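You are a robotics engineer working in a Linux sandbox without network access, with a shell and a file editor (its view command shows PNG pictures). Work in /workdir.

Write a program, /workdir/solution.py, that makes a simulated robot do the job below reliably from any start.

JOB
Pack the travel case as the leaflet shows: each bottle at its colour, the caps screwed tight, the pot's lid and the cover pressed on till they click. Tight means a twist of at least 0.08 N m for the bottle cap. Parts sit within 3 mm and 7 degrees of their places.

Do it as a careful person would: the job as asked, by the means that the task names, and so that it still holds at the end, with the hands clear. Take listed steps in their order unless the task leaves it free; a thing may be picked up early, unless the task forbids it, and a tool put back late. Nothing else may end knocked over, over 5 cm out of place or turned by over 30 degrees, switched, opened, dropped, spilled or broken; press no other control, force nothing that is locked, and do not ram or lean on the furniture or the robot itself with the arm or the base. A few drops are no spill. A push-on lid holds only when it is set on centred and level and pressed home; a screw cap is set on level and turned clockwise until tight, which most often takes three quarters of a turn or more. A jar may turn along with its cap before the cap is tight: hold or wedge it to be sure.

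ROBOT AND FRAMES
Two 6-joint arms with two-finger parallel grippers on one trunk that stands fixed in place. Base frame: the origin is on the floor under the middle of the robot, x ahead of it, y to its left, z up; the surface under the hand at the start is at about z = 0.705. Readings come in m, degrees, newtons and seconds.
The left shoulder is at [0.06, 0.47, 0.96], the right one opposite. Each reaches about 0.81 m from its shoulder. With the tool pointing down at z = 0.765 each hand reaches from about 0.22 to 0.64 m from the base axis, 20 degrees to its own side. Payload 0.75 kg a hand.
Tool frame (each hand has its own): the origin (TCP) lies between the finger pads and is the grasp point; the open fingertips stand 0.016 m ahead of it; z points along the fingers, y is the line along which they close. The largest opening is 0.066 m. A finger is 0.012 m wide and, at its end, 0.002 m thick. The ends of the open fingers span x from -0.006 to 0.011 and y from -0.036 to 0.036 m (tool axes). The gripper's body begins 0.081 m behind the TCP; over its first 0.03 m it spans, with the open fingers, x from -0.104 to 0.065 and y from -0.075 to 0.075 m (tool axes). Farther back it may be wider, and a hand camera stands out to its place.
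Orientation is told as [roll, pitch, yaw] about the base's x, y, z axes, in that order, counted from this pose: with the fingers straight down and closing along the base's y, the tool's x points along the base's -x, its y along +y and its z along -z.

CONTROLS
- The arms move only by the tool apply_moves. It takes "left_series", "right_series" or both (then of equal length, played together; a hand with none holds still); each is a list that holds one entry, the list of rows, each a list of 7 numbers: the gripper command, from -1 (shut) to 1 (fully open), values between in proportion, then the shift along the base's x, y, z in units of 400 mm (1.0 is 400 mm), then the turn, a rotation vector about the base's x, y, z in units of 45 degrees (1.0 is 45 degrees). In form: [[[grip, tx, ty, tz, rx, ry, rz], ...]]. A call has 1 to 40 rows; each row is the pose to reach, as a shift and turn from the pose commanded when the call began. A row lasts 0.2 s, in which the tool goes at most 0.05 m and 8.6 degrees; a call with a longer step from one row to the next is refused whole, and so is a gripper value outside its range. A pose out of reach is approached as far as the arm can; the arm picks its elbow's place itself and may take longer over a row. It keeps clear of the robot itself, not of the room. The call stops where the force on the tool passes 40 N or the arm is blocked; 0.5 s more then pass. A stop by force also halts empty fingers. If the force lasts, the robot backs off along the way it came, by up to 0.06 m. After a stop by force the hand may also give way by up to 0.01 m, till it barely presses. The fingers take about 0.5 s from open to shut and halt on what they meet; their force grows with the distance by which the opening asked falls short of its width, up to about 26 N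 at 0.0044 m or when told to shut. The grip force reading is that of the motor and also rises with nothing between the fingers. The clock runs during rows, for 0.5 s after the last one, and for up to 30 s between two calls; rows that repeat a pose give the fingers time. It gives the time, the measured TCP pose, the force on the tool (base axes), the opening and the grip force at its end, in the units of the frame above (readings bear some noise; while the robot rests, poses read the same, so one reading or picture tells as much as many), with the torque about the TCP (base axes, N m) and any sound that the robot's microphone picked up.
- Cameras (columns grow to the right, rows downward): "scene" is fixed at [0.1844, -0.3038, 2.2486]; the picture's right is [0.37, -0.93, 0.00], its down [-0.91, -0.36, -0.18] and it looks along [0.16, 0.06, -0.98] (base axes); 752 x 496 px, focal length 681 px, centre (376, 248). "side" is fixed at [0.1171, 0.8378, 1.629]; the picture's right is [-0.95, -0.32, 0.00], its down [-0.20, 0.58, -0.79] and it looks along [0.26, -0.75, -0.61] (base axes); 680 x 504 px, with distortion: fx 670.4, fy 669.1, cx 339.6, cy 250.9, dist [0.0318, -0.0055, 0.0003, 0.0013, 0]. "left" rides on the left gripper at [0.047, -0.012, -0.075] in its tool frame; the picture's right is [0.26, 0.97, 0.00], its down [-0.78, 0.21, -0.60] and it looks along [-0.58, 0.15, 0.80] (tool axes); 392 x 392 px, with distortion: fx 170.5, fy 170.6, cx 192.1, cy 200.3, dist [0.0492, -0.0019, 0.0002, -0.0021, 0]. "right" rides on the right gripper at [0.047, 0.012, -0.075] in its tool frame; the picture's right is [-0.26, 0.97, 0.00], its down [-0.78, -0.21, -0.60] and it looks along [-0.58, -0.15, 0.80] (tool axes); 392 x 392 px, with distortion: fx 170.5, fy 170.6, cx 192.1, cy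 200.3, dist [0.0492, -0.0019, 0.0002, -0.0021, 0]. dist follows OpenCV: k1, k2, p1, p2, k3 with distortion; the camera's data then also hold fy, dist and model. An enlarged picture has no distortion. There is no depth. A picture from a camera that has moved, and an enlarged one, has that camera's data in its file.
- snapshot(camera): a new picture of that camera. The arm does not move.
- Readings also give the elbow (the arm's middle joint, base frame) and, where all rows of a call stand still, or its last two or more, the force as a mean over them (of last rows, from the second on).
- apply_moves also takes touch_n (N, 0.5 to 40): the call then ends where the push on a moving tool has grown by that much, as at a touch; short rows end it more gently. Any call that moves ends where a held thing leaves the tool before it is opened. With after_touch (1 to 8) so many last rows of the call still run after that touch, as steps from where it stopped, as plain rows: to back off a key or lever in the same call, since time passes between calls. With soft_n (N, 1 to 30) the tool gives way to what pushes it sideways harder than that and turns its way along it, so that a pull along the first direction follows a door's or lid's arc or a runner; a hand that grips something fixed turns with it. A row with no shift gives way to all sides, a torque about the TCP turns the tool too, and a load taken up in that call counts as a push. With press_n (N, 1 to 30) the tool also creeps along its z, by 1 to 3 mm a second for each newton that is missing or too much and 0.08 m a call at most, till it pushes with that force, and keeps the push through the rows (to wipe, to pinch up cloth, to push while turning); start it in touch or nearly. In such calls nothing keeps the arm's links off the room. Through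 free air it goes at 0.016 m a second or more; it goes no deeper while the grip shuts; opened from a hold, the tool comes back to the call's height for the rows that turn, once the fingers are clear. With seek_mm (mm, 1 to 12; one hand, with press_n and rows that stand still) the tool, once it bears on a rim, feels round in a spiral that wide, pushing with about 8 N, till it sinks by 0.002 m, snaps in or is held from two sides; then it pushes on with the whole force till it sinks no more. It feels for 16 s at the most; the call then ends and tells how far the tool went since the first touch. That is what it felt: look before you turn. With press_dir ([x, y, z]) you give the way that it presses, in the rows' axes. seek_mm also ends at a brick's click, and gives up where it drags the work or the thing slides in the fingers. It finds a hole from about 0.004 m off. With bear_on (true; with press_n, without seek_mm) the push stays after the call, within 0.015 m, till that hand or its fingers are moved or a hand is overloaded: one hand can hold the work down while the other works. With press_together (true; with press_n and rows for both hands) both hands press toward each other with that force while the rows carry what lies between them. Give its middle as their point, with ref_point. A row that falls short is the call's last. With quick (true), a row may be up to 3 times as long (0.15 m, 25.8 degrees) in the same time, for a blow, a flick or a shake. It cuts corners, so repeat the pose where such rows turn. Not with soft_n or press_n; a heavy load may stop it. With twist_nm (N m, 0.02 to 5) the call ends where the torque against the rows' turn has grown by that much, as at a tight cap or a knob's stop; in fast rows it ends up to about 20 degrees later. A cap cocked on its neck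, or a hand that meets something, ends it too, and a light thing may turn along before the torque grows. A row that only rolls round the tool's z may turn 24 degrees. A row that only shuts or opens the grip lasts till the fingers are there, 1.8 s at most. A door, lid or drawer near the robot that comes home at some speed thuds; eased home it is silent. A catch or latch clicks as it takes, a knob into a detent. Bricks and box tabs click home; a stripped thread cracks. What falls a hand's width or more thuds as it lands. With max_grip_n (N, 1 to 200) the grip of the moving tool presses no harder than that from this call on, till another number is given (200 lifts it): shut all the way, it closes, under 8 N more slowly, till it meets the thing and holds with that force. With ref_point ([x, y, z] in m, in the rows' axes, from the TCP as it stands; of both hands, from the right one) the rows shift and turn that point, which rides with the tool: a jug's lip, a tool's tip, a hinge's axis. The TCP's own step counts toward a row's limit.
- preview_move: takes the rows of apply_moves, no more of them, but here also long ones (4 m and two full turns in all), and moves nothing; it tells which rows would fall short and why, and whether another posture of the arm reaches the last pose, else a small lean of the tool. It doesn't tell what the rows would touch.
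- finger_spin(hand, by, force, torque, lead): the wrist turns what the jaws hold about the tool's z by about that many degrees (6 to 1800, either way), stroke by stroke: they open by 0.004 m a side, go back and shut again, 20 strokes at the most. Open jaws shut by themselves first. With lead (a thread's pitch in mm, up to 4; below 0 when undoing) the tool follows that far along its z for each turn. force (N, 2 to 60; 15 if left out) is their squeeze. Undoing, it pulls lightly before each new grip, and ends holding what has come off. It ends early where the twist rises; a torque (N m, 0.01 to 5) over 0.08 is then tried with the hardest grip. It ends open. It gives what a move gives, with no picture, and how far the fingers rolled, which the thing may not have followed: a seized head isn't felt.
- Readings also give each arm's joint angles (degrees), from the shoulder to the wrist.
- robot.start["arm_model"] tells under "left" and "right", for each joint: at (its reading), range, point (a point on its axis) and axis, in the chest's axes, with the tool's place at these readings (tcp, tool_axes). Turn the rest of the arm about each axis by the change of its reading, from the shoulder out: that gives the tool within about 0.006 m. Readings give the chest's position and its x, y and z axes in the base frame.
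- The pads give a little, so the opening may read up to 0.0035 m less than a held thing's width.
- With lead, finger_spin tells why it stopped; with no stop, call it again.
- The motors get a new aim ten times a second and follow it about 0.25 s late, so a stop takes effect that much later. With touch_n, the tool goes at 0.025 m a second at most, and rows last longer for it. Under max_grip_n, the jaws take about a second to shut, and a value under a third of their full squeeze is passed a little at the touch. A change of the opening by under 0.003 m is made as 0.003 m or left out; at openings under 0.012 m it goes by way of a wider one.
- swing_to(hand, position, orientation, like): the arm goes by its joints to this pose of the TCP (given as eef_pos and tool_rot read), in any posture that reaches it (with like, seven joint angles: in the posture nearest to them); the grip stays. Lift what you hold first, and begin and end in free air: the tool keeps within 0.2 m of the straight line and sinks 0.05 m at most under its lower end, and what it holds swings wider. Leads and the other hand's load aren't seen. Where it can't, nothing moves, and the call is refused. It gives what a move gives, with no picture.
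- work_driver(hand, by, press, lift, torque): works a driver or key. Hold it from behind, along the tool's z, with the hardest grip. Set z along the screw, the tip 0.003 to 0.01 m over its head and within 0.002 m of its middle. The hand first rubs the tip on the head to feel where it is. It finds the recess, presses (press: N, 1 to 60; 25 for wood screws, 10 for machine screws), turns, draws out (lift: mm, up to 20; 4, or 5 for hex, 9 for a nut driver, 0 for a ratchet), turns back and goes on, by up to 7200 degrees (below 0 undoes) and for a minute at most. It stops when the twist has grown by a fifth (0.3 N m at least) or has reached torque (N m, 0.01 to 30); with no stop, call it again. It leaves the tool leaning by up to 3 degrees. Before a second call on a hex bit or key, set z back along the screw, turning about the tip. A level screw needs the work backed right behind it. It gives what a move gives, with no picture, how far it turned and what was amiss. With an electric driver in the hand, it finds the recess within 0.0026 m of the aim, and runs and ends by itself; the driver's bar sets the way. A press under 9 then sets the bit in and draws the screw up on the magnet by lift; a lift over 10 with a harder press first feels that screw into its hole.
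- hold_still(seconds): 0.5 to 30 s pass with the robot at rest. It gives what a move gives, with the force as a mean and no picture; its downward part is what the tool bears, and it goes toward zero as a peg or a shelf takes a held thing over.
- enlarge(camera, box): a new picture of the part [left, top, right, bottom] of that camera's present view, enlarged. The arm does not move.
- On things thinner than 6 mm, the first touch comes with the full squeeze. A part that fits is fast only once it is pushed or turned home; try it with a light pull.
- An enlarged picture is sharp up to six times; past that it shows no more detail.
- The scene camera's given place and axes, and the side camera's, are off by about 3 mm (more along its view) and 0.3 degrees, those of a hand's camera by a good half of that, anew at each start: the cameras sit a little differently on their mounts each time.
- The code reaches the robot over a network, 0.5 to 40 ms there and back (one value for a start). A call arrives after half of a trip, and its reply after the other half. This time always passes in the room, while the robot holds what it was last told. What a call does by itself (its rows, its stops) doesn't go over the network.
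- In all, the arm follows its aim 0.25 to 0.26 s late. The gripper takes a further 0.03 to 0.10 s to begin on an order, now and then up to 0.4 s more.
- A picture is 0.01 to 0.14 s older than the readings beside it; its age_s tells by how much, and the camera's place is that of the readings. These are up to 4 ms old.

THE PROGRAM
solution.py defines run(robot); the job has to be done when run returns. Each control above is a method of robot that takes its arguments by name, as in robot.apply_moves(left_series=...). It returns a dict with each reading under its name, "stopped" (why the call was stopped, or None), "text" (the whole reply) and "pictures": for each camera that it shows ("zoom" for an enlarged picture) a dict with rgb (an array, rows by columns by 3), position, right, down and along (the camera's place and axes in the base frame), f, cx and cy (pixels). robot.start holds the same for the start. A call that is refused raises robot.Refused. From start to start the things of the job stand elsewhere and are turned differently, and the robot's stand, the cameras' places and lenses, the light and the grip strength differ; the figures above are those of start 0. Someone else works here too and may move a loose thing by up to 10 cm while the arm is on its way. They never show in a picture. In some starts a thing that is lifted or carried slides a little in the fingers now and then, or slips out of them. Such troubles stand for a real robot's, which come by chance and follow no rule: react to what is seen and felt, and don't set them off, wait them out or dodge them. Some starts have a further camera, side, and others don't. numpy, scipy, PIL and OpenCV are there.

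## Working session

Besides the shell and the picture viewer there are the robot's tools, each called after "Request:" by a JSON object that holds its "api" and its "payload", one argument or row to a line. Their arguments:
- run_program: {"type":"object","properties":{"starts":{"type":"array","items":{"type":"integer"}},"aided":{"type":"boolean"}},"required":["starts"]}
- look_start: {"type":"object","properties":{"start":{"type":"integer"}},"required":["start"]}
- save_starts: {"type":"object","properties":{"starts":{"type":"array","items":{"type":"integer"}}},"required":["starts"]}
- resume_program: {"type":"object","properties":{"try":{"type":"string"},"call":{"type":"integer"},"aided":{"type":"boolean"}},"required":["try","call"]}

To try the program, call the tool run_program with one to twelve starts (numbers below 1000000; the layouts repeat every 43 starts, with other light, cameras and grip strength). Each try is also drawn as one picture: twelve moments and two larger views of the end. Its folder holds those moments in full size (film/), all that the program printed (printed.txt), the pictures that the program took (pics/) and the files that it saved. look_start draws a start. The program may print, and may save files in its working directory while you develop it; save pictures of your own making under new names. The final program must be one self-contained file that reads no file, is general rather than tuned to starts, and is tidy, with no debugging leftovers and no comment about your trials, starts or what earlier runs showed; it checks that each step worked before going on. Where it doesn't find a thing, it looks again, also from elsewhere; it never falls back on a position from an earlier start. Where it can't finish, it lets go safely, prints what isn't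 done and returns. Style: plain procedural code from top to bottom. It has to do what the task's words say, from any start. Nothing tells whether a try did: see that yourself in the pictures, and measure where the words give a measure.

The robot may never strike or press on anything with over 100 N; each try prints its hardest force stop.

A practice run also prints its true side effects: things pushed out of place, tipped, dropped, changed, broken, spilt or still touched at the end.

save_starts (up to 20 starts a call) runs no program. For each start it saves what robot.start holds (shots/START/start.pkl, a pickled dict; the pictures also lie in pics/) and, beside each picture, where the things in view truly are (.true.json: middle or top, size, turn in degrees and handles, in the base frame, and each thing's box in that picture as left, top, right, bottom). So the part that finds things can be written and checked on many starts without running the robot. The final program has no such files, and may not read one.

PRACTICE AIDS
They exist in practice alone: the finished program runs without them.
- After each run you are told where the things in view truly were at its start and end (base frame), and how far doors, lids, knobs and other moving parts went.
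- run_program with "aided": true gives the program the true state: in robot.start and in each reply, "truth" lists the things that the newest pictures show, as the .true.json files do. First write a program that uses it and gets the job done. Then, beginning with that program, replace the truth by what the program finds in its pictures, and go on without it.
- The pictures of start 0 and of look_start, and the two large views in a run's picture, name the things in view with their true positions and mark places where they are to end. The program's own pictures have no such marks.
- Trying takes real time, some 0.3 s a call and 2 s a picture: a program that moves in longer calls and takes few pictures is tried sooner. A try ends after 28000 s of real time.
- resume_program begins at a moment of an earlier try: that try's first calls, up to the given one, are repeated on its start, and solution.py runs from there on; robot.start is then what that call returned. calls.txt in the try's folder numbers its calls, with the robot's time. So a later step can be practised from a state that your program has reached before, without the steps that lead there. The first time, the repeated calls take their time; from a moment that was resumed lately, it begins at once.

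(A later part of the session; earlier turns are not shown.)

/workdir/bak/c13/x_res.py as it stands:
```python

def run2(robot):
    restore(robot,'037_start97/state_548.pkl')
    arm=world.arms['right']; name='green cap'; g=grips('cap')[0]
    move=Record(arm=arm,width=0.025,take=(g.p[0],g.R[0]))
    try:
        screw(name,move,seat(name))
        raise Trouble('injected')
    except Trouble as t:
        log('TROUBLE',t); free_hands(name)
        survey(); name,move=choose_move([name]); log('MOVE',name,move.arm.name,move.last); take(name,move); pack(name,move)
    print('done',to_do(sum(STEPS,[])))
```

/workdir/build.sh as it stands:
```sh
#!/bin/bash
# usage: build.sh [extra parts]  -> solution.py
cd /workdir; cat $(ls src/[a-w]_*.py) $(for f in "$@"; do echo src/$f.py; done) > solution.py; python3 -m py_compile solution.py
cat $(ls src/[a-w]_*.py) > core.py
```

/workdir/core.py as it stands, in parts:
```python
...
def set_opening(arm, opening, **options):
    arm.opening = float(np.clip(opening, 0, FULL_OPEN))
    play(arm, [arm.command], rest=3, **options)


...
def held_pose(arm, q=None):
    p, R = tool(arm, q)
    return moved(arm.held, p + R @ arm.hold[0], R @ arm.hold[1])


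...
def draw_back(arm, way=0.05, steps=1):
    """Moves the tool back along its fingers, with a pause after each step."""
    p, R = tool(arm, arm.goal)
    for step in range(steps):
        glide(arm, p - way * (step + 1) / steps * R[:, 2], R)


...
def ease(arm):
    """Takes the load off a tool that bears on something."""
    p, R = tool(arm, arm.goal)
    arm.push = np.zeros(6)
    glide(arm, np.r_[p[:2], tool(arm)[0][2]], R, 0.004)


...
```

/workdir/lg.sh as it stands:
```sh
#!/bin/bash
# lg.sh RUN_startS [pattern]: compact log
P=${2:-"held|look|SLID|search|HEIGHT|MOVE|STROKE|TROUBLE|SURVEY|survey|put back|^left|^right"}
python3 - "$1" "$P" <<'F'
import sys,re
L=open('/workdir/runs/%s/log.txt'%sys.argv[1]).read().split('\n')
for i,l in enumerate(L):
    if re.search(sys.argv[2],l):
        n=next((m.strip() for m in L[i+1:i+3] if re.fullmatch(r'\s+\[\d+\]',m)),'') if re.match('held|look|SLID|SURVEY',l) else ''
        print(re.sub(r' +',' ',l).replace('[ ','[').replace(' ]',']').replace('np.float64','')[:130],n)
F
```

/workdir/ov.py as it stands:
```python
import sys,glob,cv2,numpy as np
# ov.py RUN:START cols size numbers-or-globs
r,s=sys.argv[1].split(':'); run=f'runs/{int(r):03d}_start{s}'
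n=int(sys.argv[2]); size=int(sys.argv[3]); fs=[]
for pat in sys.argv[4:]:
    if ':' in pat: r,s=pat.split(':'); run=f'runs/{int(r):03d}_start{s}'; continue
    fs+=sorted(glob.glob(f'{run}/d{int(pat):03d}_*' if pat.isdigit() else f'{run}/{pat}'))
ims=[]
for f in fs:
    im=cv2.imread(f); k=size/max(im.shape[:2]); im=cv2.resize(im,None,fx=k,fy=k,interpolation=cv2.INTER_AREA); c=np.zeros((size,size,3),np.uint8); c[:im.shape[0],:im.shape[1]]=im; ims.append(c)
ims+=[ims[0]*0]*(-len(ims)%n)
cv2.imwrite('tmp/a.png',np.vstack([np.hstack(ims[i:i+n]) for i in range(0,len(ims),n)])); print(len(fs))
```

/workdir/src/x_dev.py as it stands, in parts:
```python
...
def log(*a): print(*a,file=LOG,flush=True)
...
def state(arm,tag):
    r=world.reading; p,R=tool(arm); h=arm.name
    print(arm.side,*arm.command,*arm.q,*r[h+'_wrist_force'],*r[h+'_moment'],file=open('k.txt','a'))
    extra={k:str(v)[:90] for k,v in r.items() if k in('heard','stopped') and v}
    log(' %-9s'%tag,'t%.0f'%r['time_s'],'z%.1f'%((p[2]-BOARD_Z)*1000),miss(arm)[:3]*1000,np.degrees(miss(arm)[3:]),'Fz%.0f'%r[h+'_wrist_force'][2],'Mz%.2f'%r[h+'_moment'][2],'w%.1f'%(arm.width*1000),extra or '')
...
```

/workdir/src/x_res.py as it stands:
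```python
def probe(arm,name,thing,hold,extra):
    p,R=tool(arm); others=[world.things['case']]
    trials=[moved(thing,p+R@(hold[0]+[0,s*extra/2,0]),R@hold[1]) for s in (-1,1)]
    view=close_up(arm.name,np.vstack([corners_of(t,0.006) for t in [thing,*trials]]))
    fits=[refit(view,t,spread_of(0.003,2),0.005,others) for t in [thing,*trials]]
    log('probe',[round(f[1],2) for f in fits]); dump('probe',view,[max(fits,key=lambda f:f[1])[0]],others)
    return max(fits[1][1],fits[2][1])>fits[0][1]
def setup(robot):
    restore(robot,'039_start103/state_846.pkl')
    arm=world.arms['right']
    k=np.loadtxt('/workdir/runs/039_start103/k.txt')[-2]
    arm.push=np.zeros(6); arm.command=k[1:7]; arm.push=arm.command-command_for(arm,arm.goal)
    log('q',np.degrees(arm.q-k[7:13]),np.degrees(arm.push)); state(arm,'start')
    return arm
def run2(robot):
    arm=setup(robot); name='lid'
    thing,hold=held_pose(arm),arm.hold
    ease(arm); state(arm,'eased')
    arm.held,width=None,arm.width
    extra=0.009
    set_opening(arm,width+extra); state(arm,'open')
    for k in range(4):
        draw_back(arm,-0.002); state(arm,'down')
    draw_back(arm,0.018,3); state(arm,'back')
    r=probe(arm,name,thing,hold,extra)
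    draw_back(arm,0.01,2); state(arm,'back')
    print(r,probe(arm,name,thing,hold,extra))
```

Request:
{"api": "resume_program", "payload": {
  "try": "039_start103",
  "call": 848
}}

```text
start 103: the program ran to its end; ended at 1174 s after 13 calls; force stops 0; side effects: tc pot is still touched; tc lid is still touched; picture: runs/042_start103/film.png
truly, at the start (base frame, m): travel case middle [0.416, 0.01, 0.726], turned 1.0 degrees; pink travel bottle middle [0.603, 0.254, 0.75], turned -14.0 degrees; yellow travel bottle middle [0.524, 0.158, 0.75], turned -90.0 degrees; green travel bottle middle [0.508, 0.224, 0.75], turned 19.0 degrees; travel cream pot middle [0.336, -0.092, 0.729], turned -71.0 degrees; guest soap middle [0.432, -0.261, 0.739], turned 69.0 degrees; bottle cap middle [0.393, 0.082, 0.72], turned -31.0 degrees; bottle cap middle [0.401, 0.141, 0.72], turned 155.0 degrees; bottle cap middle [0.36, 0.252, 0.72], turned 162.0 degrees; pot lid middle [0.326, -0.178, 0.717], turned 166.0 degrees; clear case cover middle [0.611, -0.085, 0.739], turned -64.0 degrees; travel kit board middle [0.464, -0.002, 0.708], turned -90.0 degrees
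truly, at the end (base frame, m): travel case middle [0.424, -0.038, 0.726], turned -10.0 degrees; pink travel bottle middle [0.345, -0.024, 0.756], turned -59.0 degrees; yellow travel bottle middle [0.383, -0.031, 0.756], turned -176.0 degrees; green travel bottle middle [0.421, -0.037, 0.756], turned -38.0 degrees; travel cream pot middle [0.462, -0.046, 0.766], turned 69.0 degrees; guest soap middle [0.432, -0.261, 0.739], turned 69.0 degrees; bottle cap middle [0.345, -0.024, 0.792], turned 112.0 degrees; bottle cap middle [0.421, -0.037, 0.792], turned 76.0 degrees; bottle cap middle [0.383, -0.031, 0.792], turned 55.0 degrees; pot lid middle [0.462, -0.046, 0.783], turned 81.0 degrees; clear case cover middle [0.611, -0.086, 0.739], turned -64.0 degrees; travel kit board middle [0.464, -0.002, 0.708], turned -90.0 degrees; cotton wipe middle [0.74, -0.233, 0.707], its own corners [[0.699, -0.283, 0.706], [0.764, -0.29, 0.708], [0.78, -0.183, 0.706], [0.715, -0.176, 0.707]], 100% lying open; cotton wipe middle [0.776, -0.353, 0.726], its own corners [[0.78, -0.396, 0.724], [0.813, -0.338, 0.724], [0.814, -0.335, 0.726], [0.782, -0.393, 0.727]], 57% lying open; cotton wipe middle [0.772, -0.351, 0.721], its own corners [[0.767, -0.309, 0.721], [0.735, -0.367, 0.72], [0.734, -0.369, 0.722], [0.766, -0.311, 0.724]], 57% lying open; cotton wipe middle [0.775, -0.354, 0.715], its own corners [[0.781, -0.396, 0.714], [0.812, -0.338, 0.713], [0.813, -0.336, 0.716], [0.782, -0.394, 0.716]], 57% lying open
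False True
```

```bash
cd /workdir; cat runs/042_start103/log.txt | cut -c1-160
```

```text
q [ 0. -0.  0.  0.  0.  0.] [ 0.   1.   0.6 -0.5  0.   0. ]
 start     t1164 z62.8 [ 0.  -0.7 -4.8] [-0.1  0.3 -0.2] Fz16 Mz0.02 w36.4 {'heard': 'snap'}
 eased     t1165 z65.6 [-0.7 -1.6 -2.8] [-0.3  0.1 -0.1] Fz-4 Mz0.02 w36.4 
 open      t1167 z66.0 [-0.5 -2.9 -3.2] [-0.5  0.2 -0.1] Fz-4 Mz0.02 w45.4 
 down      t1168 z63.8 [-0.2 -3.2 -3. ] [-0.4  0.2 -0.2] Fz1 Mz-0.03 w45.4 
 down      t1168 z63.4 [-0.3 -3.1 -4.6] [-0.3  0.2 -0.2] Fz3 Mz0.01 w45.4 
 down      t1169 z63.3 [-0.3 -3.3 -6.5] [-0.4  0.2 -0.2] Fz5 Mz0.03 w45.4 
 down      t1170 z63.1 [-0.5 -3.7 -8.3] [-0.4  0.3 -0.1] Fz8 Mz-0.04 w45.5 
 back      t1172 z74.6 [-1.9 -4.3 -1.8] [-0.6  0.4 -0. ] Fz-5 Mz-0.05 w45.4 
probe [np.float64(0.61), np.float64(0.51), np.float64(0.5)]
   [1]
 back      t1174 z82.5 [-1.3 -3.4  0.3] [-0.5  0.4 -0. ] Fz-4 Mz-0.01 w45.4 
probe [np.float64(0.49), np.float64(0.49), np.float64(0.49)]
   [2]
```

```bash
cd /workdir && python3 - <<'F'
s=open('src/x_res.py').read()
s=s.replace("log('probe',[round(f[1],2) for f in fits])","log('probe',[(round(float(f[1]),2),round(float(f[0].p[2]-thing.p[2])*1e3,1)) for f in fits],(trials[0].p-thing.p)*1e3)")
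s=s[:s.index('def run2')]+'''def run2(robot):
    arm=setup(robot); name='lid'
    thing,hold=held_pose(arm),arm.hold
    ease(arm); state(arm,'eased')
    arm.held,width=None,arm.width
    for extra in (0.009,0.013,0.017,0.021):
        set_opening(arm,width+extra); state(arm,'open')
        draw_back(arm,0.01 if extra<0.01 else 0.018,2); state(arm,'back')
        probe(arm,name,thing,hold,extra)
        if extra>0.02: break
        draw_back(arm,-0.018); state(arm,'down')
    draw_back(arm,0.02)
'''
open('src/x_res.py','w').write(s)
F
./build.sh x_dev x_res
```

```text
(no output)
```

Request:
{"api": "resume_program", "payload": {
  "try": "039_start103",
  "call": 848
}}

```text
start 103: the program ran to its end; ended at 1183 s after 21 calls; force stops 0; side effects: none; picture: runs/043_start103/film.png
truly, at the start (base frame, m): travel case middle [0.416, 0.01, 0.726], turned 1.0 degrees; pink travel bottle middle [0.603, 0.254, 0.75], turned -14.0 degrees; yellow travel bottle middle [0.524, 0.158, 0.75], turned -90.0 degrees; green travel bottle middle [0.508, 0.224, 0.75], turned 19.0 degrees; travel cream pot middle [0.336, -0.092, 0.729], turned -71.0 degrees; guest soap middle [0.432, -0.261, 0.739], turned 69.0 degrees; bottle cap middle [0.393, 0.082, 0.72], turned -31.0 degrees; bottle cap middle [0.401, 0.141, 0.72], turned 155.0 degrees; bottle cap middle [0.36, 0.252, 0.72], turned 162.0 degrees; pot lid middle [0.326, -0.178, 0.717], turned 166.0 degrees; clear case cover middle [0.611, -0.085, 0.739], turned -64.0 degrees; travel kit board middle [0.464, -0.002, 0.708], turned -90.0 degrees
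truly, at the end (base frame, m): travel case middle [0.423, -0.039, 0.726], turned -10.0 degrees; pink travel bottle middle [0.345, -0.024, 0.756], turned -59.0 degrees; yellow travel bottle middle [0.382, -0.031, 0.756], turned -176.0 degrees; green travel bottle middle [0.42, -0.038, 0.756], turned -38.0 degrees; travel cream pot middle [0.461, -0.046, 0.747], turned 68.0 degrees; guest soap middle [0.432, -0.261, 0.739], turned 69.0 degrees; bottle cap middle [0.345, -0.024, 0.792], turned 112.0 degrees; bottle cap middle [0.42, -0.038, 0.792], turned 76.0 degrees; bottle cap middle [0.382, -0.031, 0.792], turned 55.0 degrees; pot lid middle [0.461, -0.046, 0.764], turned 80.0 degrees; clear case cover middle [0.611, -0.086, 0.739], turned -64.0 degrees; travel kit board middle [0.464, -0.002, 0.708], turned -90.0 degrees; cotton wipe middle [0.74, -0.233, 0.707], its own corners [[0.699, -0.283, 0.706], [0.764, -0.29, 0.708], [0.78, -0.183, 0.706], [0.715, -0.176, 0.707]], 100% lying open; cotton wipe middle [0.776, -0.353, 0.726], its own corners [[0.78, -0.396, 0.724], [0.813, -0.338, 0.724], [0.814, -0.335, 0.726], [0.782, -0.393, 0.727]], 57% lying open; cotton wipe middle [0.772, -0.351, 0.721], its own corners [[0.767, -0.309, 0.721], [0.735, -0.367, 0.72], [0.734, -0.369, 0.722], [0.766, -0.311, 0.724]], 57% lying open
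```

```bash
cd /workdir; cat runs/043_start103/log.txt | cut -c1-160
```

```text
q [ 0. -0.  0.  0.  0.  0.] [ 0.   1.   0.6 -0.5  0.   0. ]
 start     t1164 z62.8 [ 0.  -0.7 -4.8] [-0.1  0.3 -0.2] Fz16 Mz0.02 w36.4 {'heard': 'snap'}
 eased     t1165 z66.2 [-0.9 -2.  -3.4] [-0.3  0.3 -0.1] Fz-4 Mz0.03 w36.4 
 open      t1167 z70.5 [-1.3 -4.6 -7.7] [-0.6  0.5 -0.1] Fz-3 Mz0.00 w45.4 
 back      t1168 z72.8 [-0.1 -3.   0. ] [-0.1  0.1 -0.1] Fz-5 Mz0.00 w45.2 
probe [(0.59, 4.8), (0.55, 7.6), (0.54, 7.9)] [-0.3  6.7 10. ]
   [1]
 down      t1169 z57.2 [ 1.3 -1.4 -2.4] [ 0.   0.1 -0.3] Fz3 Mz0.01 w45.4 
 open      t1171 z54.7 [ 1.7 -0.8  0.1] [ 0.1 -0.1 -0.1] Fz2 Mz0.02 w49.3 
 back      t1172 z77.4 [-2.4 -2.9 -4.6] [-0.7  0.5 -0. ] Fz-4 Mz0.00 w49.3 
probe [(0.54, 0.3), (0.53, 0.8), (0.52, 0.9)] [ 1.9  8.7 14.7]
   [2]
 down      t1174 z58.9 [-0.1 -1.  -4. ] [-0.5  0.3 -0.1] Fz3 Mz-0.01 w49.3 
 open      t1175 z54.5 [0.7 0.9 0.3] [-0.  0. -0.] Fz2 Mz0.02 w53.3 
 back      t1177 z74.1 [-0.5 -1.4 -1.3] [-0.3  0.3  0.1] Fz-3 Mz0.01 w53.3 
probe [(0.55, 0.3), (0.53, 0.9), (0.53, 0.9)] [-0.2  9.1 11.4]
   [3]
 down      t1178 z55.2 [ 0.6 -0.9 -0.4] [ 0.  -0.   0.1] Fz3 Mz0.05 w53.3 
 open      t1180 z54.2 [ 0.3 -2.   0.6] [-0.1  0.3  0. ] Fz2 Mz0.02 w57.2 
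 back      t1181 z71.2 [-0.5 -2.8  1.6] [-0.2  0.2  0.1] Fz-6 Mz-0.03 w57.2 
probe [(0.48, -1.8), (0.54, 0.5), (0.48, 0.3)] [-0.4 12.4  8.6]
   [4]
```

```bash
cd /workdir && ./lg.sh 039_start101 | grep -n -B7 -A3 'otherwise' | cut -c1-150 | head -70; grep -E '^   survey' runs/039_start101/log.txt | head -20
```

```text
89-look yellow cap [0.4 -0.3 0.1] [0. 0. -0.] 0.94 [64]
90-look case [-1.7 2. -0.3] [-0. 0. -1.2] 0.75 [65]
91-look yellow cap [-0.2 1.4 -0.5] [-0. 0. 0.] 0.96 [66]
92-SURVEY [] [67]
93-MOVE green cap left True 0.025 t724 
94-look green cap [1.5 -0.3 0.1] [-0. 0. 0.] 0.72 [68]
95-searched green cap ((0.9), array([3.6, -0.2, 6.])) 
96:TROUBLE the green cap lies otherwise than planned 
97- survey green cap 0.88 [-3.8 0.1 -5.9] 
98-SURVEY [] [69]
99-MOVE green cap left True 0.025 t741 
100-look green cap [1.6 1.2 -0.1] [0. -0. -0.] 0.52 [70]
101-searched green cap ((0.6171717171717171), array([5.5, 0.8, -2.1])) 
102:TROUBLE the green cap lies otherwise than planned 
103- survey green cap 0.65 [-4.6 -0.6 2.] 
104-SURVEY [] [71]
105-MOVE green cap left True 0.025 t762 
106-look green cap [1.9 -1.6 4.2] [-1. -19. 0.6] 0.85 [72]
107:TROUBLE the green cap lies otherwise than planned 
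108- survey green cap 0.94 [-3. 1.3 -4.2] 
109-SURVEY [] [73]
110-MOVE green cap left True 0.025 t785 
111-look green cap [3.4 -1.6 3.9] [-0.1 -23.8 1.1] 0.81 [74]
112:TROUBLE the green cap lies otherwise than planned 
113-SURVEY [] [75]
114-MOVE green cap left False 0.025 t805 
115-look green cap [-0.1 0.3 0.7] [-0.6 -3.2 0.7] 0.90 [76]
   survey green cap 0.40 [ 2.3 -2.6  0.7]
   survey green cap 0.85 [-2.7  0.9 -5.5]
   survey green cap 0.88 [-3.8  0.1 -5.9]
   survey green cap 0.65 [-4.6 -0.6  2. ]
   survey green cap 0.94 [-3.   1.3 -4.2]
```

```bash
cd /workdir && cat src/h_plan.py src/f_calib.py
```

```text
# ---------------------------------------------------------------- planning
# A thing goes to its goal in one move, or by way of rests on the board where it changes hands or grip.

def both_ways(*angles):
    return sorted({sign * angle for angle in angles for sign in (1, -1)})


# Point on the thing, turn of the jaws from the thing's y, width there, and the tool's leans from the thing's top.
ANY_LEAN = both_ways(0, 15, 22, 30, 37, 45, 52, 60, 75, 90, 105, 120, 135)
GRIPS = {
    "bottle": [((0, 0, 0.047), 0, 0.032, ANY_LEAN)],
    "cap": [((0, 0, 0.0125), 0, 0.025, [0]), ((0, 0, 0.010), 0, 0.025, [lean for lean in ANY_LEAN if lean])],
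    "pot": [((0, 0, 0.022), 0, 0.038, ANY_LEAN)],
    "lid": [((0, 0, 0.0085), 0, 0.038, [lean for lean in ANY_LEAN if abs(lean) <= 90]),
            ((0, 0, 0.0045), 0, 0.038, [lean for lean in ANY_LEAN if abs(lean) > 90])],
    "soap": [((0, 0, 0.043), 0, 0.036, ANY_LEAN), ((0, 0, 0.043), 90, 0.022, ANY_LEAN)],
    "case": [((x, 0, 0.027), 0, 0.0485, both_ways(0, 15, 30, 40)) for x in (0, -0.03, 0.03)],
    # The cover: by the handle's sides, by the handle's ends, or by the rim of an end wall.
    "cover": [((0, 0, 0.0905), 0, 0.014, both_ways(0, 15, 30, 40)),
              ((0, 0, 0.0912), 90, 0.05, both_ways(30, 37, 45, 52, 60, 65, 70, 75, 80))]
    + [((x, y, 0.007), 90 * side, 0.002, [lean * side - 2.5]) for x in (-0.103, 0.103) for side in (1, -1)
       for y, lean in ((-0.013, 125), (-0.012, 130), (-0.007, 135), (-0.002, 140), (0, 145), (0.005, 150))],
}
LIFT, BACK_OFF, SCREW_REACH, THIN = 0.025, 0.05, 0.565, 0.005
HAND_CORNERS = np.vstack([part.corners for part in PALM])


def grips(kind):
    """The grips on a kind of thing; each has as many tool poses (in the thing's frame) as the thing has like sides."""
    copies = np.array([about(2, angle) for angle in np.radians(np.arange(0, 360, 15 if kind in ROUND else 180))])
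    found = []
    for point, yaw, width, leans in GRIPS[kind]:
        for lean in leans:
            R = about(2, np.radians(yaw)) @ about(1, np.radians(lean)) @ DOWN
            p = point - R @ (PINCH + [0 if kind == "cap" else 0.002, 0, 0])
            packs = lean == 0 if kind == "cap" else abs(lean) <= 45 and (yaw == 0 or kind != "cover")
            cost = (lean if lean > 0 else -2 * lean) / 40 if packs else np.inf
            end_on = 3 * (0 < lean < 55)    # a long thing that the camera sees end-on does not show how it leans
            extra = {"case": 20 * abs(point[0]), "cover": 3 if width < THIN else 3 * ramp(abs(lean), 60, 90),
                     "bottle": end_on, "soap": end_on}.get(kind, 0)
            for R, p in [(R, p)] + [(R * [-1, -1, 1], p + 0.004 * R[:, 0])] * (kind == "case"):
                sides = copies[:1] if kind == "case" else copies
                found.append(Record(p=sides @ p, R=sides @ R, width=width, packing=cost, cost=2 + extra))
    return found


def strain(arm, p, R, lift):
    """How ill it suits the arm to come to these tool poses and to lift them; inf where it can't."""
    q = np.degrees(solve(arm, p, R))
    cost = (3 * ramp(q[..., 2], 55, 28) ** 2 + ramp(q[..., 4], 35, 12) + ramp(abs(q[..., 3]), 60, 170)
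            + 2 * ramp(abs(q[..., 5]), 140, 170) + ramp(-R[..., 2, 2], 1, 0.5))
    for shift in (lift * UP, -BACK_OFF * R[..., 2]):
        other = np.degrees(solve(arm, p + shift, R))
        cost += ramp(other[..., 2], 40, 26) + 5 * ramp(abs(other - q).max(-1), 30, 90)
    cost[p[..., 2] + (R[..., 2, :] @ HAND_CORNERS.T).min(-1) < BOARD_Z + 0.006] = np.inf
    spare = np.minimum(q - np.degrees(LOW), np.degrees(HIGH) - q).min(-1)
    return np.where((spare > 2.5) & (cost < 9), cost + 3 * ramp(spare, 7, 2.5), np.inf)


def jaw_room(arm, p, R, lift, opening, others):
    """The room round the hand at a grip, backed off from it and lifted."""
    poses = [joints(arm, p + shift, R) for shift in (0, -BACK_OFF * R[:, 2], -BACK_OFF / 2 * R[:, 2], lift * UP)]
    if any(q is None for q in poses):
        return -1
    return min(hand_room(arm, q, opening, others) for q in poses)


def free_rests(thing, turns, gap, room):
    """The poses in which the thing can lie on the board with this much room round it."""
    board, others = world.things["board"], [t for t in others_than(thing) if t.kind != "board"]
    places, rests = placed(board, grid([0.26, 0.16], gap)), []
    for R in turns:
        first = grounded(moved(thing, board.p - R @ middle(moved(thing, np.zeros(3), LEVEL)), R))
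        corners = corners_of(first)
        edges = np.linspace(corners[:, None], corners[None], int(np.ptp(corners, axis=0).max() / 0.012) + 2)
        edges = np.unique((edges.reshape(-1, 3) / 0.008).round(), axis=0) * 0.008
        shifts = places - board.p
        shifts = shifts[over_board(corners + shifts[:, None], 0.004).all(1)]
        for other in others:
            near = distance(other, middle(first) + shifts) < norm(np.ptp(corners, axis=0)) / 2 + room
            near[near] = distance(other, edges + shifts[near][:, None]).min(1) < room
            shifts = shifts[~near]
        rests += [moved(first, first.p + shift, R) for shift in shifts]
    return rests


def relays(thing):
    turns = [LEVEL]
    if thing.kind not in ROUND or thing.R[2, 2] < -0.5:
        rests = RESTS[thing.kind] if thing.kind not in ROUND else [ON_FACE]
        turns += [about(2, yaw) @ rest for rest in rests for yaw in np.radians(np.arange(0, 360, 20))]
    return free_rests(thing, turns, 0.03 if len(turns) == 1 or thing.kind == "cover" else 0.06, 0.02)


def swung(thing, grip, angle):
    """The thing turned flat about the point where this grip pinches it."""
    return shifted(thing, np.r_[0, 0, 0, angle * UP], placed(thing, grip[0] + grip[1] @ PINCH))


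def plan(thing, goals, costs, packing, swing=0.0):
    """The first move of the best way to one of the goals, or None.

    With a swing, the jaws come aslant to a thin wall and turn the thing by that angle as they shut.
    """
    poses = [thing, *goals, *(relays(thing) if packing else [])]
    ends, others = 1 + np.arange(len(goals)), others_than(thing)
    ways = [(arm, grip) for arm in world.arms.values() for grip in grips(thing.kind)]
    lifts = np.full(len(poses), LIFT)
    if packing:
        lifts[ends] = HOVER[thing.kind] - SEAT[thing.kind]
    places, axes = np.array([pose.p for pose in poses])[:, None], np.array([pose.R for pose in poses])[:, None]
    table = np.zeros((len(poses), len(ways), len(ways[0][1].p)))
    for k, (arm, grip) in enumerate(ways):
        p, R = places + (axes @ grip.p[..., None])[..., 0], axes @ grip.R
        p[0], R[0] = p[0] + (R[0] - about(2, swing) @ R[0]) @ PINCH, about(2, swing) @ R[0]
        table[:, k] = strain(arm, p, R, lifts[:, None, None]) + grip.cost
        for failed in world.failed:
            if failed.hand == arm.name:
                table[:, k] += 1.5 * ((norm(p - failed.p) < 0.03) & ((R * failed.R).sum((2, 3)) > 2.7))
        if swing and grip.width > THIN:
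            table[0, k] = np.inf
        if packing:
            table[ends, k] += grip.packing
        if packing and thing.kind == "cap":
            roll = np.nan_to_num(np.degrees(solve(arm, p[ends], R[ends]))[..., 5])
            table[ends, k] += np.where(roll < -45, ramp(roll, -150, -45), np.inf)
    table[ends] += np.reshape(costs, (-1, 1, 1))
    checked, best = np.zeros(table.shape, bool), table.min(2)

    def check(i, k, copy):
        arm, grip = ways[k]
        pose = poses[i] if i else swung(thing, (grip.p[copy], grip.R[copy]), swing)
        p, R = placed(pose, grip.p[copy]), pose.R @ grip.R[copy]
        room = jaw_room(arm, p, R, lifts[i], grip.width + 0.008, others + contents(pose))
        if swing and not i:
            room = min(room, clearance(placed(pose, SKINS[pose.kind]), others, floor=False))
        table[i, k, copy] += 3 * ramp(room, 0.012, 0.001) if room > 0.001 else np.inf
        checked[i, k, copy], best[i, k] = True, table[i, k].min()

    for turns in range(1, 3000):
        if turns % 150 == 0:
            table[~checked] += 0.5    # a long search settles for what it has checked
            best[:] = table.min(2)
        reached, steps = np.r_[0, np.full(len(poses) - 1, np.inf)], []
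        for _ in range(4 if packing else 1):
            holding = reached[:, None] + best
            holding[ends] = np.inf
            resting = holding.min(0) + best
            resting[0] = np.inf
            reached = resting.min(1)
            steps.append((reached, resting.argmin(1), holding.argmin(0)))
        totals = np.array([step[0][ends] for step in steps])
        if packing and thing.kind == "cap" and askew(thing):
            totals[0] = np.inf
        if not np.isfinite(totals.min()):
            return None
        count, i = np.unravel_index(totals.argmin(), totals.shape)
        i, route = ends[i], []
        for _, way, source in steps[count::-1]:
            route, i = [(source[way[i]], way[i]), (i, way[i])] + route, source[way[i]]
        route = [(i, k, table[i, k].argmin()) for i, k in route]
        unchecked = [entry for entry in route if not checked[entry]]
        if not unchecked:
            (_, k, take), (i, _, put) = route[:2]
            arm, grip = ways[k]
            log('PLAN', thing.kind, '%.1f' % totals.min(), [(ways[k][0].name[0], int(k) % (len(ways) // 2), *(middle(poses[i])[:2] * 100).round().astype(int).tolist()) for i, k, _ in route[1::2]], checked.sum(), swing)  #D
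            start, end = (Record(hand=arm.name, p=placed(pose, grip.p[copy]), R=pose.R @ grip.R[copy])
                          for pose, copy in ((thing, take), (poses[i], put)))
            return Record(arm=arm, width=grip.width, take=(grip.p[take], grip.R[take]), swing=swing, goal=poses[i],
                          start=start, end=end, put=end.R, last=packing and i in ends)
        for entry in unchecked:
            check(*entry)
    return None


def neck_reach(case):
    """How far the worst placed bottle's neck is from the nearer shoulder."""
    necks = placed(case, np.outer([PLACES[colour] for colour in ("pink", "yellow", "green")], [1, 0, 0]))
    return np.min([norm((necks - arm.shoulder)[:, :2]) for arm in world.arms.values()], axis=0).max()


def plan_shift(thing, cost_of):
    """The move of a thing to the free place on the board that costs least."""
    turns = [about(2, np.radians(yaw)) @ thing.R for yaw in both_ways(0, 12, 24, 45, 70, 90)]
    if thing.kind in ROUND and thing.R[2, 2] > 0.7:
        turns = [LEVEL]
    goals = free_rests(thing, turns, 0.008, 0.016)
    costs = np.array([cost_of(goal) + 3 * norm(turn_between(thing.R, goal.R)) for goal in goals])
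    order = [i for i in costs.argsort()[:400] if np.isfinite(costs[i])]
    return plan(thing, [goals[i] for i in order], costs[order], False) if order else None


def plan_case():
    """The least move of the case that brings the bottles' necks under an upright hand."""
    def cost_of(goal):
        reach = neck_reach(goal)
        if reach >= SCREW_REACH:
            return np.inf
        return 60 * norm(goal.p - case.p) + 1.5 * ramp(reach, SCREW_REACH - 0.025, SCREW_REACH)

    case = world.things["case"]
    return plan_shift(case, cost_of)


def plan_clearing(name):
    """Finds a thing that keeps the hand from this one, and a move that gets it out of the way."""
    thing, goal, everything = world.things[name], seat(name), world.things
    loose = [other for other in KIT if other != name and other in everything and not everything[other].packed]
    for other in sorted(loose, key=lambda other: distance(everything[other], middle(thing)))[:3]:
        world.things = {key: t for key, t in everything.items() if key != other and not (other == "case" and t.packed)}
        move = plan(thing, [goal], [0], True)
        world.things = everything
        if not move:
            continue
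        q = joints(move.arm, placed(thing, move.take[0]), thing.R @ move.take[1])
        hand = hand_points(move.arm, q, FULL_OPEN)
        shadow = hand[hand[:, 2] < BOARD_Z + 0.15][::4] * [1, 1, 0] + (BOARD_Z + 0.005) * UP

        def cost_of(rest):
            room = distance(rest, shadow).min()
            if room < 0.02 or other == "case" and name != "cover" and neck_reach(rest) > SCREW_REACH:
                return np.inf
            return 20 * norm(rest.p - everything[other].p) + 5 * ramp(room, 0.07, 0.02)

        move = plan_shift(everything[other], cost_of)
        if move:
            return other, move
    return name, None

# ---------------------------------------------------------------- calibrating the arms
# arm.error holds six joint offsets and the shift of the arm against the map.

ERROR_SPREAD = np.diag(np.r_[np.radians([1, 1, 1, 2.5, 2.5, 2.5]), 0.01, 0.01, 0.001] ** 2)


def calibrate_mount(arm, views):
    """Finds where the camera sits on the hand from the outlines of the fingers."""
    views, jaws = [moved(view, *arm.mount) for view in views], fingers(np.zeros(3), np.eye(3), arm.width)
    best = Record(fitting=0, twist=np.zeros(6))
    for start in sorted(np.vstack([grid(0.0031, 0.003) + z * UP for z in (-0.004, 0, 0.004)]), key=norm):
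        fit = align(views, jaws, np.zeros(3), spread_of(0.002, 0.01), (8, 5, 3, 2), start=np.r_[start, 0, 0, 0])
        if fit.fitting > max(best.fitting, 0.5 * fit.in_view) and norm(fit.twist) < 0.009:
            best = fit
        if best.fitting > 0.88 * fit.in_view:
            break
    log('mount', arm.name, best.twist[:3] * 1e3, '%.2f' % (best.fitting / fit.in_view), start * 1e3)  #D
    arm.mount = arm.mount[0] - best.twist[:3], arm.mount[1]


def rough_turn(view, things, pivot):
    """The turn of the map about the pivot that best matches its colours and the board's rim to the view."""
    angles = np.radians(np.arange(-7.5, 7.6, 1.5))
    turns = np.stack(np.meshgrid(angles, angles, angles), -1).reshape(-1, 3)
    matrices = turn(turns).transpose(0, 2, 1)
    score = np.zeros(len(turns))
    for thing in things:
        points, _ = contour(view, placed(thing, thing.pieces[0].corners))
        if thing.kind == "board":
            corners = placed(thing, plate(-0.26, 0.26, -0.16, 0.16, 0))
            points = np.linspace(corners, np.roll(corners, 1, 0), 20).reshape(-1, 3)
            points = points[in_sight(view, points, view.fingers, 0.008)]
            light = cv2.GaussianBlur(np.log(view.image.sum(2) + 12), (0, 0), 1.5)
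            if len(points):
                rims = (thing.p + k * (points - thing.p) for k in (0.96, 1.04))
                inner, outer = (sample(light, project(view, (rim - pivot) @ matrices + pivot)) for rim in rims)
                score += np.clip(2 * (outer - inner), 0, 1).sum(1)
        elif thing.colour in HUES:
            points = (0.7 * points + 0.3 * points.mean(0))[::3]
            points = points[in_sight(view, points, view.fingers, 0.008)]
            chart = cv2.GaussianBlur(likeness(view.image, thing.colour), (0, 0), 2.5)
            if len(points):
                score += sample(chart, project(view, (points - pivot) @ matrices + pivot)).sum(1)
    return turns[score.argmax()]


def calibrate_joints(arm, q, view, things):
    """Improves the joint offsets by one view of the mapped things (a Kalman step). False if it shows too little."""
    mount_camera(view, arm, q)
    p, _, J, _ = chain(arm, q + arm.error[:6])
    p, effect = p + arm.error[6:], -np.c_[J, np.eye(6, 3)]
    spread = effect @ arm.spread @ effect.T + spread_of(0.0007, 0.25)
    rough = np.zeros(6)
    if np.trace(spread[3:, 3:]) > np.radians(2) ** 2:
        rough[3:] = rough_turn(view, things, view.p)
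        rough[:3] = np.cross(rough[3:], p - view.p)
    fit = align([view], things, p, spread, (8, 5, 3, 2), start=rough)
    log('  calib', fit.fitting, fit.in_view, fit.twist[:3] * 1e3, np.degrees(fit.twist[3:]))  #D
    if fit.fitting < max(60, 0.4 * fit.in_view):
        return False
    gain = arm.spread @ effect.T @ np.linalg.inv(spread)
    arm.error += gain @ fit.twist
    arm.spread = arm.spread - gain @ (spread - np.linalg.inv(fit.information)) @ gain.T
    return True


def look_down(arm, place, yaw, lean=0.0, height=0.95):
    """Takes the hand over a place, or as near to it as it reaches, its camera facing along the yaw."""
    out = (place - arm.shoulder) * [1, 1, 0]
    p = (arm.shoulder + out * min(1, 0.54 / norm(out))) * [1, 1, 0] + height * UP
    q = joints(arm, p, about(2, yaw) @ about(1, lean) @ DOWN)
    if q is None or room_at(arm, q) < 0.03:
        return False
    travel(arm, q)
    return True


def calibrate(arm):
    """Looks at the board from several sides to learn the hand's true pose."""
    board, readings, views = world.things["board"], [], []
    things = [thing for thing in world.things.values() if thing.kind not in ("cover", "leaflet", "deck")]
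    for x, y, yaw, lean in ((-0.1, 0.12, 0, 0), (-0.06, 0, 70, 0), (0, 0.1, 30, 0), (-0.12, 0.02, -30, -12),
                            (0, 0.16, -80, 10), (0.08, 0.08, -160, 0), (-0.05, 0.1, -110, 0), (0, 0, 0, 10)):
        if look_down(arm, board.p + [x, y * arm.side, 0], np.radians(yaw) * arm.side, np.radians(lean)):
            readings.append(arm.q)
            views.append(snapshot(arm.name))
    if views:
        calibrate_mount(arm, views)
    if sum(calibrate_joints(arm, q, view, things) for q, view in zip(readings, views)) < 3:
        raise Trouble(f"the {arm.name} arm could not be calibrated")
```

```bash
cd /workdir && ./lg.sh 039_start101 | sed -n 105,135p | cut -c1-150; python3 ov.py 039:101 4 380 68 70 72 74 76 77 78 79
```

```text
MOVE green cap left True 0.025 t762 
look green cap [1.9 -1.6 4.2] [-1. -19. 0.6] 0.85 [72]
TROUBLE the green cap lies otherwise than planned 
 survey green cap 0.94 [-3. 1.3 -4.2] 
SURVEY [] [73]
MOVE green cap left True 0.025 t785 
look green cap [3.4 -1.6 3.9] [-0.1 -23.8 1.1] 0.81 [74]
TROUBLE the green cap lies otherwise than planned 
SURVEY [] [75]
MOVE green cap left False 0.025 t805 
look green cap [-0.1 0.3 0.7] [-0.6 -3.2 0.7] 0.90 [76]
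held cap [-0.7 0. -1.8] [0.6 1.4 0.] 0.94 [77]
held cap [0.2 0. -0.2] [-0.3 0.7 -0.1] 0.96 [78]
SURVEY [] [79]
MOVE green cap left True 0.025 t846 
look green cap [-0.9 -1.4 0.3] [-0. -0. -0.] 1.00 [80]
held cap [0.4 0.1 -2.] [-1.3 0.6 -0.] 1.00 [81]
held cap [0.1 0. -0.3] [-0.2 0.2 0.] 0.98 [82]
look case [0.9 0.3 -0.4] [0. -0. 0.5] 0.61 [83]
look green bottle [-0.2 0.5 -0.3] [-0. 0. 0.] 0.79 [84]
held cap [0. 0.1 -0.] [0.3 -0.3 0.] 0.96 [85]
HEIGHT green cap [0. 0. 0.] 0.0 5.5 [1. 0.7] 
held cap [-0.1 0. -0.2] [0.6 -0.3 0.] 0.98 [86]
STROKE 0 5 h2.9 False 
held cap [-0.5 0.1 -0.4] [-0.7 -0.4 -0.] 1.00 [87]
held cap [-0. 0.1 0.1] [0. -0.3 -0.] 1.00 [88]
STROKE 1 5 h0.9 False 
held cap [-0.5 0.1 -0.1] [-0.8 -0.6 -0.] 1.00 [89]
held cap [-0.2 0.1 -0.6] [-0.5 -0.1 -0.] 1.00 [90]
STROKE 2 13 h-0.6 False 
held cap [-0.6 0.1 -0.4] [-1. -0.5 0.] 1.00 [91]
8
```

View /workdir/tmp/a.png

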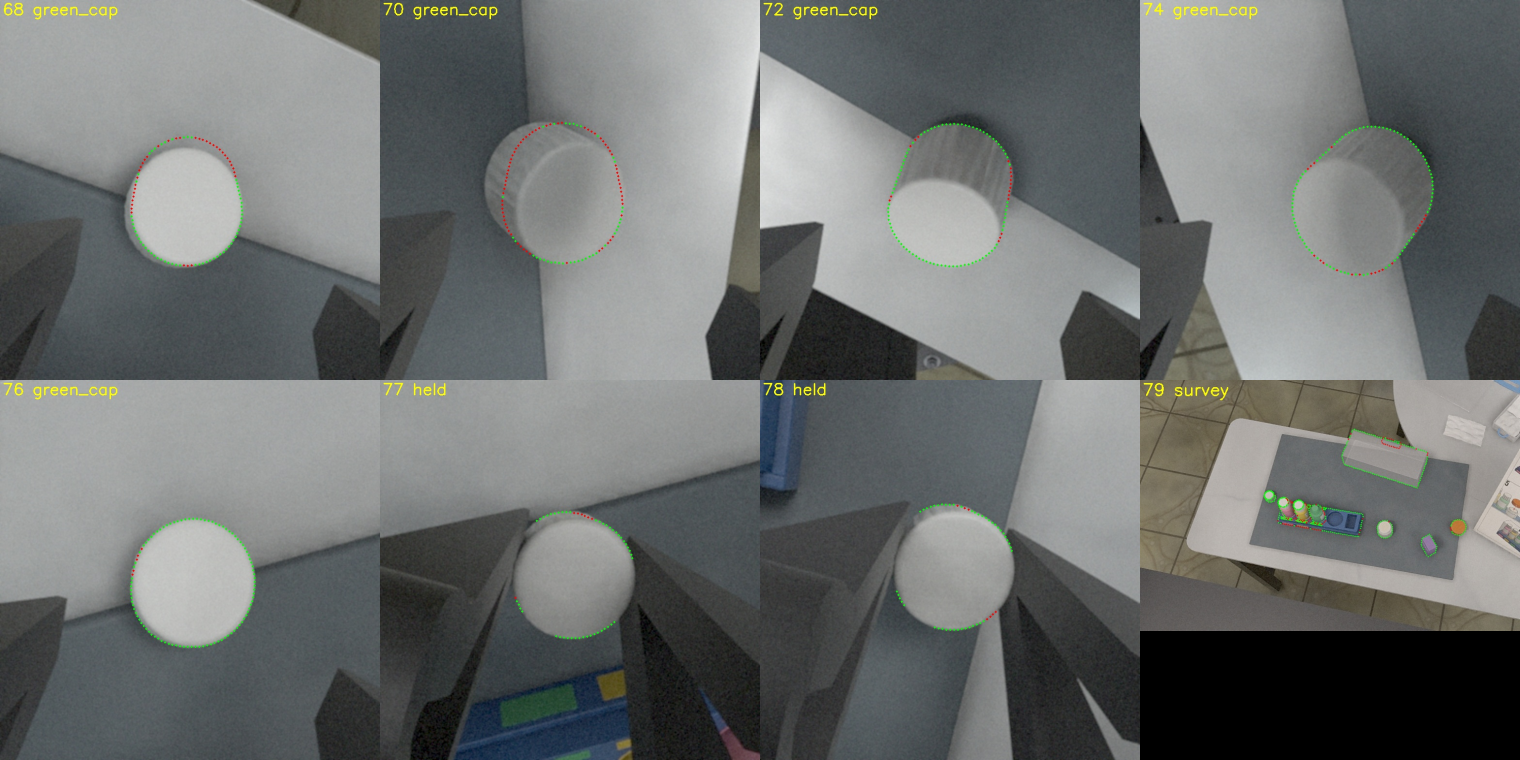

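```bash
cd /workdir && cat ed.py; cat tang.py | head -40
```

```text
def sub(f,a,b,n=1):
    f='/workdir/src/'+f+'.py'; s=open(f).read(); assert a in s,(f,a); open(f,'w').write(s.replace(a,b) if n==0 else s.replace(a,b,n))
def swap(f,first,nxt,new):
    """replaces from `first` up to `nxt` (None: end of file)"""
    f='/workdir/src/'+f+'.py'; s=open(f).read(); a=s.index(first); b=len(s) if nxt is None else s.index(nxt,a+1); open(f,'w').write(s[:a]+new+s[b:])
import json,sys,re,numpy as np
for run in sys.argv[1:]:
    L=open(f'runs/{run}/log.txt').read().split('\n'); last=None; out=run
    def rel(n,col):
        t=json.load(open(f'runs/{run}/t%03d.json'%n))
        b=[x for x in t if x['name']==col+' travel bottle']
        if not b: return None
        b=b[0]; c=min((x for x in t if x['name']=='bottle cap'),key=lambda x:np.linalg.norm(np.array(x['centre'])-b['centre']-np.array([0,0,.04])))
        return c['yaw']-b['yaw'],b['yaw'],np.array(b['centre'][:2])*1e3
    for l in L:
        m=re.fullmatch(r'\s+\[(\d+)\]',l)
        if m: last=int(m[1])
        m=re.match(r' push .*Fz(-?\d+) Mz(\S+)',l)
        if m: f0,m0=int(m[1]),float(m[2])
        m=re.match(r' t(-?\d+)/(-?[\d.]+) .*Fz(-?\d+) Mz(\S+)',l)
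        if m: q6,lag,f1,m1=int(m[1]),float(m[2]),int(m[3]),float(m[4])
        if l.startswith('HEIGHT') and ' cap' in l: col=l.split()[1]; prev=rel(last,col); tot=0; out+='\n  '+col[:2]
        if l.startswith('STROKE'):
            r=rel(last,col)
            if r and prev:
                d=(prev[0]-r[0]+20)%360-20; tot+=d
                if int(l.split()[1])>=2: out+=' | %sN %.0f b%.0f F%d/%d M%.2f lag%.1f%s'%(l.split()[2],tot,(prev[1]-r[1]+20)%360-20,f0,f1,m1,lag,' T%d'%q6 if 'True' in l else '')
            prev=r
    print(out)
```

```bash
cd /workdir && python3 tang.py 039_start92 039_start93 039_start95 039_start96 039_start98 039_start99 039_start100 039_start101 039_start102 039_start104 039_start105 2>&1 | cut -c1-220; grep -c Unsure runs/039*/printed.txt
```

```text
039_start92
  pi | 13N 709 b141 F19/16 M0.09 lag0.5 | 16N 709 b278 F18/16 M0.15 lag0.9 | 20N 719 b284 F20/17 M0.09 lag0.7
  ye | 13N 711 b104 F21/16 M0.10 lag0.8 | 16N 712 b286 F21/15 M0.06 lag0.3 | 20N 720 b276 F21/18 M0.09 lag0.9
  gr | 13N 710 b93 F20/14 M0.05 lag0.5 | 16N 720 b285 F22/17 M0.16 lag1.0 | 20N 720 b271 F22/18 M0.05 lag0.3
039_start93
  pi | 13N 712 b143 F20/15 M0.05 lag0.4 | 16N 721 b285 F20/20 M0.08 lag0.5 | 20N 721 b283 F20/17 M0.11 lag0.2
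  ye | 13N 707 b151 F17/17 M0.10 lag0.6 | 16N 711 b293 F16/16 M0.10 lag0.8 | 20N 720 b270 F24/16 M0.09 lag0.5
  gr | 13N 712 b163 F16/17 M0.10 lag0.5 | 16N 715 b212 F20/0 M0.00 lag0.0 T67 | 20N 720 b289 F26/23 M0.14 lag0.7
039_start95
  pi | 13N 710 b7 F19/2 M0.00 lag0.0 T14 | 16N 713 b8 F19/3 M-0.02 lag0.0 T-138 | 20N 716 b3 F23/2 M-0.06 lag0.0 T-140
  ye | 13N 709 b4 F14/4 M-0.06 lag0.0 T-19 | 16N 712 b14 F22/3 M-0.04 lag0.0 T-130 | 20N 717 b9 F23/4 M-0.05 lag0.0 T-136
  gr | 13N 713 b24 F20/4 M-0.02 lag0.0 T22 | 16N 713 b21 F16/3 M-0.01 lag0.0 T-126 | 20N 717 b11 F24/1 M-0.05 lag0.0 T-136
039_start96
  pi | 13N 709 b20 F16/0 M-0.02 lag0.0 T23 | 16N 714 b290 F16/12 M0.09 lag1.5 | 20N 715 b188 F19/3 M-0.04 lag0.0 T38
  ye | 13N 708 b144 F17/14 M0.10 lag0.3 | 16N 709 b288 F17/17 M0.10 lag0.8 | 20N 708 b288 F20/20 M0.17 lag0.5
  gr | 13N 705 b141 F18/13 M0.11 lag0.8 | 16N 709 b293 F19/16 M0.10 lag0.7 | 20N 713 b298 F21/23 M0.15 lag0.4
039_start98
  pi | 5N 703 b153 F8/10 M0.10 lag0.9 | 13N 713 b284 F16/14 M0.12 lag0.8 | 16N 713 b283 F21/16 M0.07 lag0.6 | 20N 720 b287 F23/24 M0.06 lag0.2
  ye | 13N 710 b123 F16/14 M0.07 lag0.7 | 16N 711 b293 F23/19 M0.08 lag1.0 | 20N 720 b274 F25/21 M0.16 lag0.7
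  gr
  gr | 13N 711 b126 F18/16 M0.07 lag0.5 | 16N 719 b285 F22/18 M0.16 lag1.3 | 20N 720 b289 F23/19 M0.11 lag1.1
039_start99
  pi | 13N 711 b22 F17/3 M0.01 lag0.0 T19 | 16N 711 b19 F18/4 M-0.02 lag0.0 T-128 | 20N 714 b1 F22/4 M-0.04 lag0.0 T-145
  ye | 13N 705 b2 F18/4 M0.00 lag0.0 T20 | 16N 709 b9 F22/3 M-0.02 lag0.0 T-131 | 20N 715 b13 F24/5 M-0.06 lag0.0 T-130
  gr | 13N 709 b14 F16/3 M-0.05 lag0.0 T36 | 16N 710 b-5 F23/1 M-0.02 lag0.0 T-145 | 20N 712 b9 F27/3 M-0.09 lag0.0 T-133
039_start100
  pi | 13N 711 b67 F20/4 M-0.05 lag0.0 T69 | 16N 711 b21 F20/4 M-0.05 lag0.0 T-123 | 20N 713 b11 F22/3 M-0.06 lag0.0 T-136
  ye | 13N 711 b4 F13/0 M-0.06 lag0.0 T45 | 16N 714 b7 F21/4 M0.00 lag0.0 T-141 | 20N 714 b8 F19/1 M-0.03 lag0.0 T-134
  gr | 13N 707 b109 F17/11 M0.09 lag0.6 | 16N 714 b288 F19/12 M0.08 lag0.6 | 20N 714 b37 F20/4 M-0.10 lag0.0 T-97
039_start101
  pi | 13N 708 b154 F20/18 M0.06 lag0.6 | 16N 711 b291 F20/16 M0.12 lag0.9 | 20N 720 b285 F23/22 M0.17 lag0.8
  ye | 13N 708 b153 F16/14 M0.11 lag0.8 | 16N 711 b292 F21/19 M0.14 lag0.9 | 20N 720 b287 F26/22 M0.15 lag1.2
  gr | 13N 708 b157 F18/16 M0.10 lag0.9 | 16N 713 b290 F18/17 M0.12 lag0.6 | 20N 721 b292 F27/22 M0.11 lag0.7
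039_start102
  pi | 13N 711 b151 F14/15 M0.07 lag0.3 | 16N 713 b280 F17/16 M0.07 lag0.5 | 20N 720 b290 F21/20 M0.09 lag0.9
  ye | 13N 709 b158 F18/14 M0.10 lag0.6 | 16N 712 b290 F18/17 M0.07 lag0.4 | 20N 716 b277 F20/19 M0.06 lag0.8
  gr | 13N 711 b137 F14/11 M0.11 lag0.6 | 16N 715 b292 F20/15 M0.04 lag0.0 | 20N 720 b24 F21/2 M-0.03 lag0.0 T-123
039_start104
  pi | 13N 708 b158 F16/11 M0.12 lag0.3 | 16N 710 b296 F15/11 M0.16 lag0.4 | 20N 710 b301 F20/19 M0.17 lag0.6
  ye | 13N 707 b116 F17/13 M0.10 lag0.5 | 16N 708 b279 F16/13 M0.06 lag0.6 | 20N 712 b294 F19/17 M0.12 lag0.9
  gr | 13N 708 b125 F16/12 M0.07 lag0.5 | 16N 708 b294 F16/13 M0.11 lag0.5 | 20N 708 b281 F16/18 M0.09 lag0.9
039_start105
  ye | 13N 709 b165 F16/14 M0.09 lag0.1 | 16N 712 b50 F22/2 M-0.04 lag0.0 T-96 | 20N 713 b3 F24/3 M-0.07 lag0.0 T-134
  pi
  pi
  pi
  pi
  pi | 13N 710 b94 F19/14 M0.09 lag0.4 | 16N 711 b18 F20/4 M-0.02 lag0.0 T-130 | 20N 720 b272 F25/18 M0.10 lag0.4
  gr | 13N 710 b66 F18/4 M-0.02 lag0.0 T45 | 16N 712 b56 F21/3 M-0.04 lag0.0 T-87 | 20N 713 b275 F23/18 M0.12 lag0.5
runs/039_start100/printed.txt:0
runs/039_start101/printed.txt:3
runs/039_start102/printed.txt:2
runs/039_start103/printed.txt:0
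runs/039_start104/printed.txt:3
runs/039_start105/printed.txt:0
runs/039_start92/printed.txt:3
runs/039_start93/printed.txt:2
runs/039_start95/printed.txt:0
runs/039_start96/printed.txt:2
runs/039_start98/printed.txt:3
runs/039_start99/printed.txt:0
```

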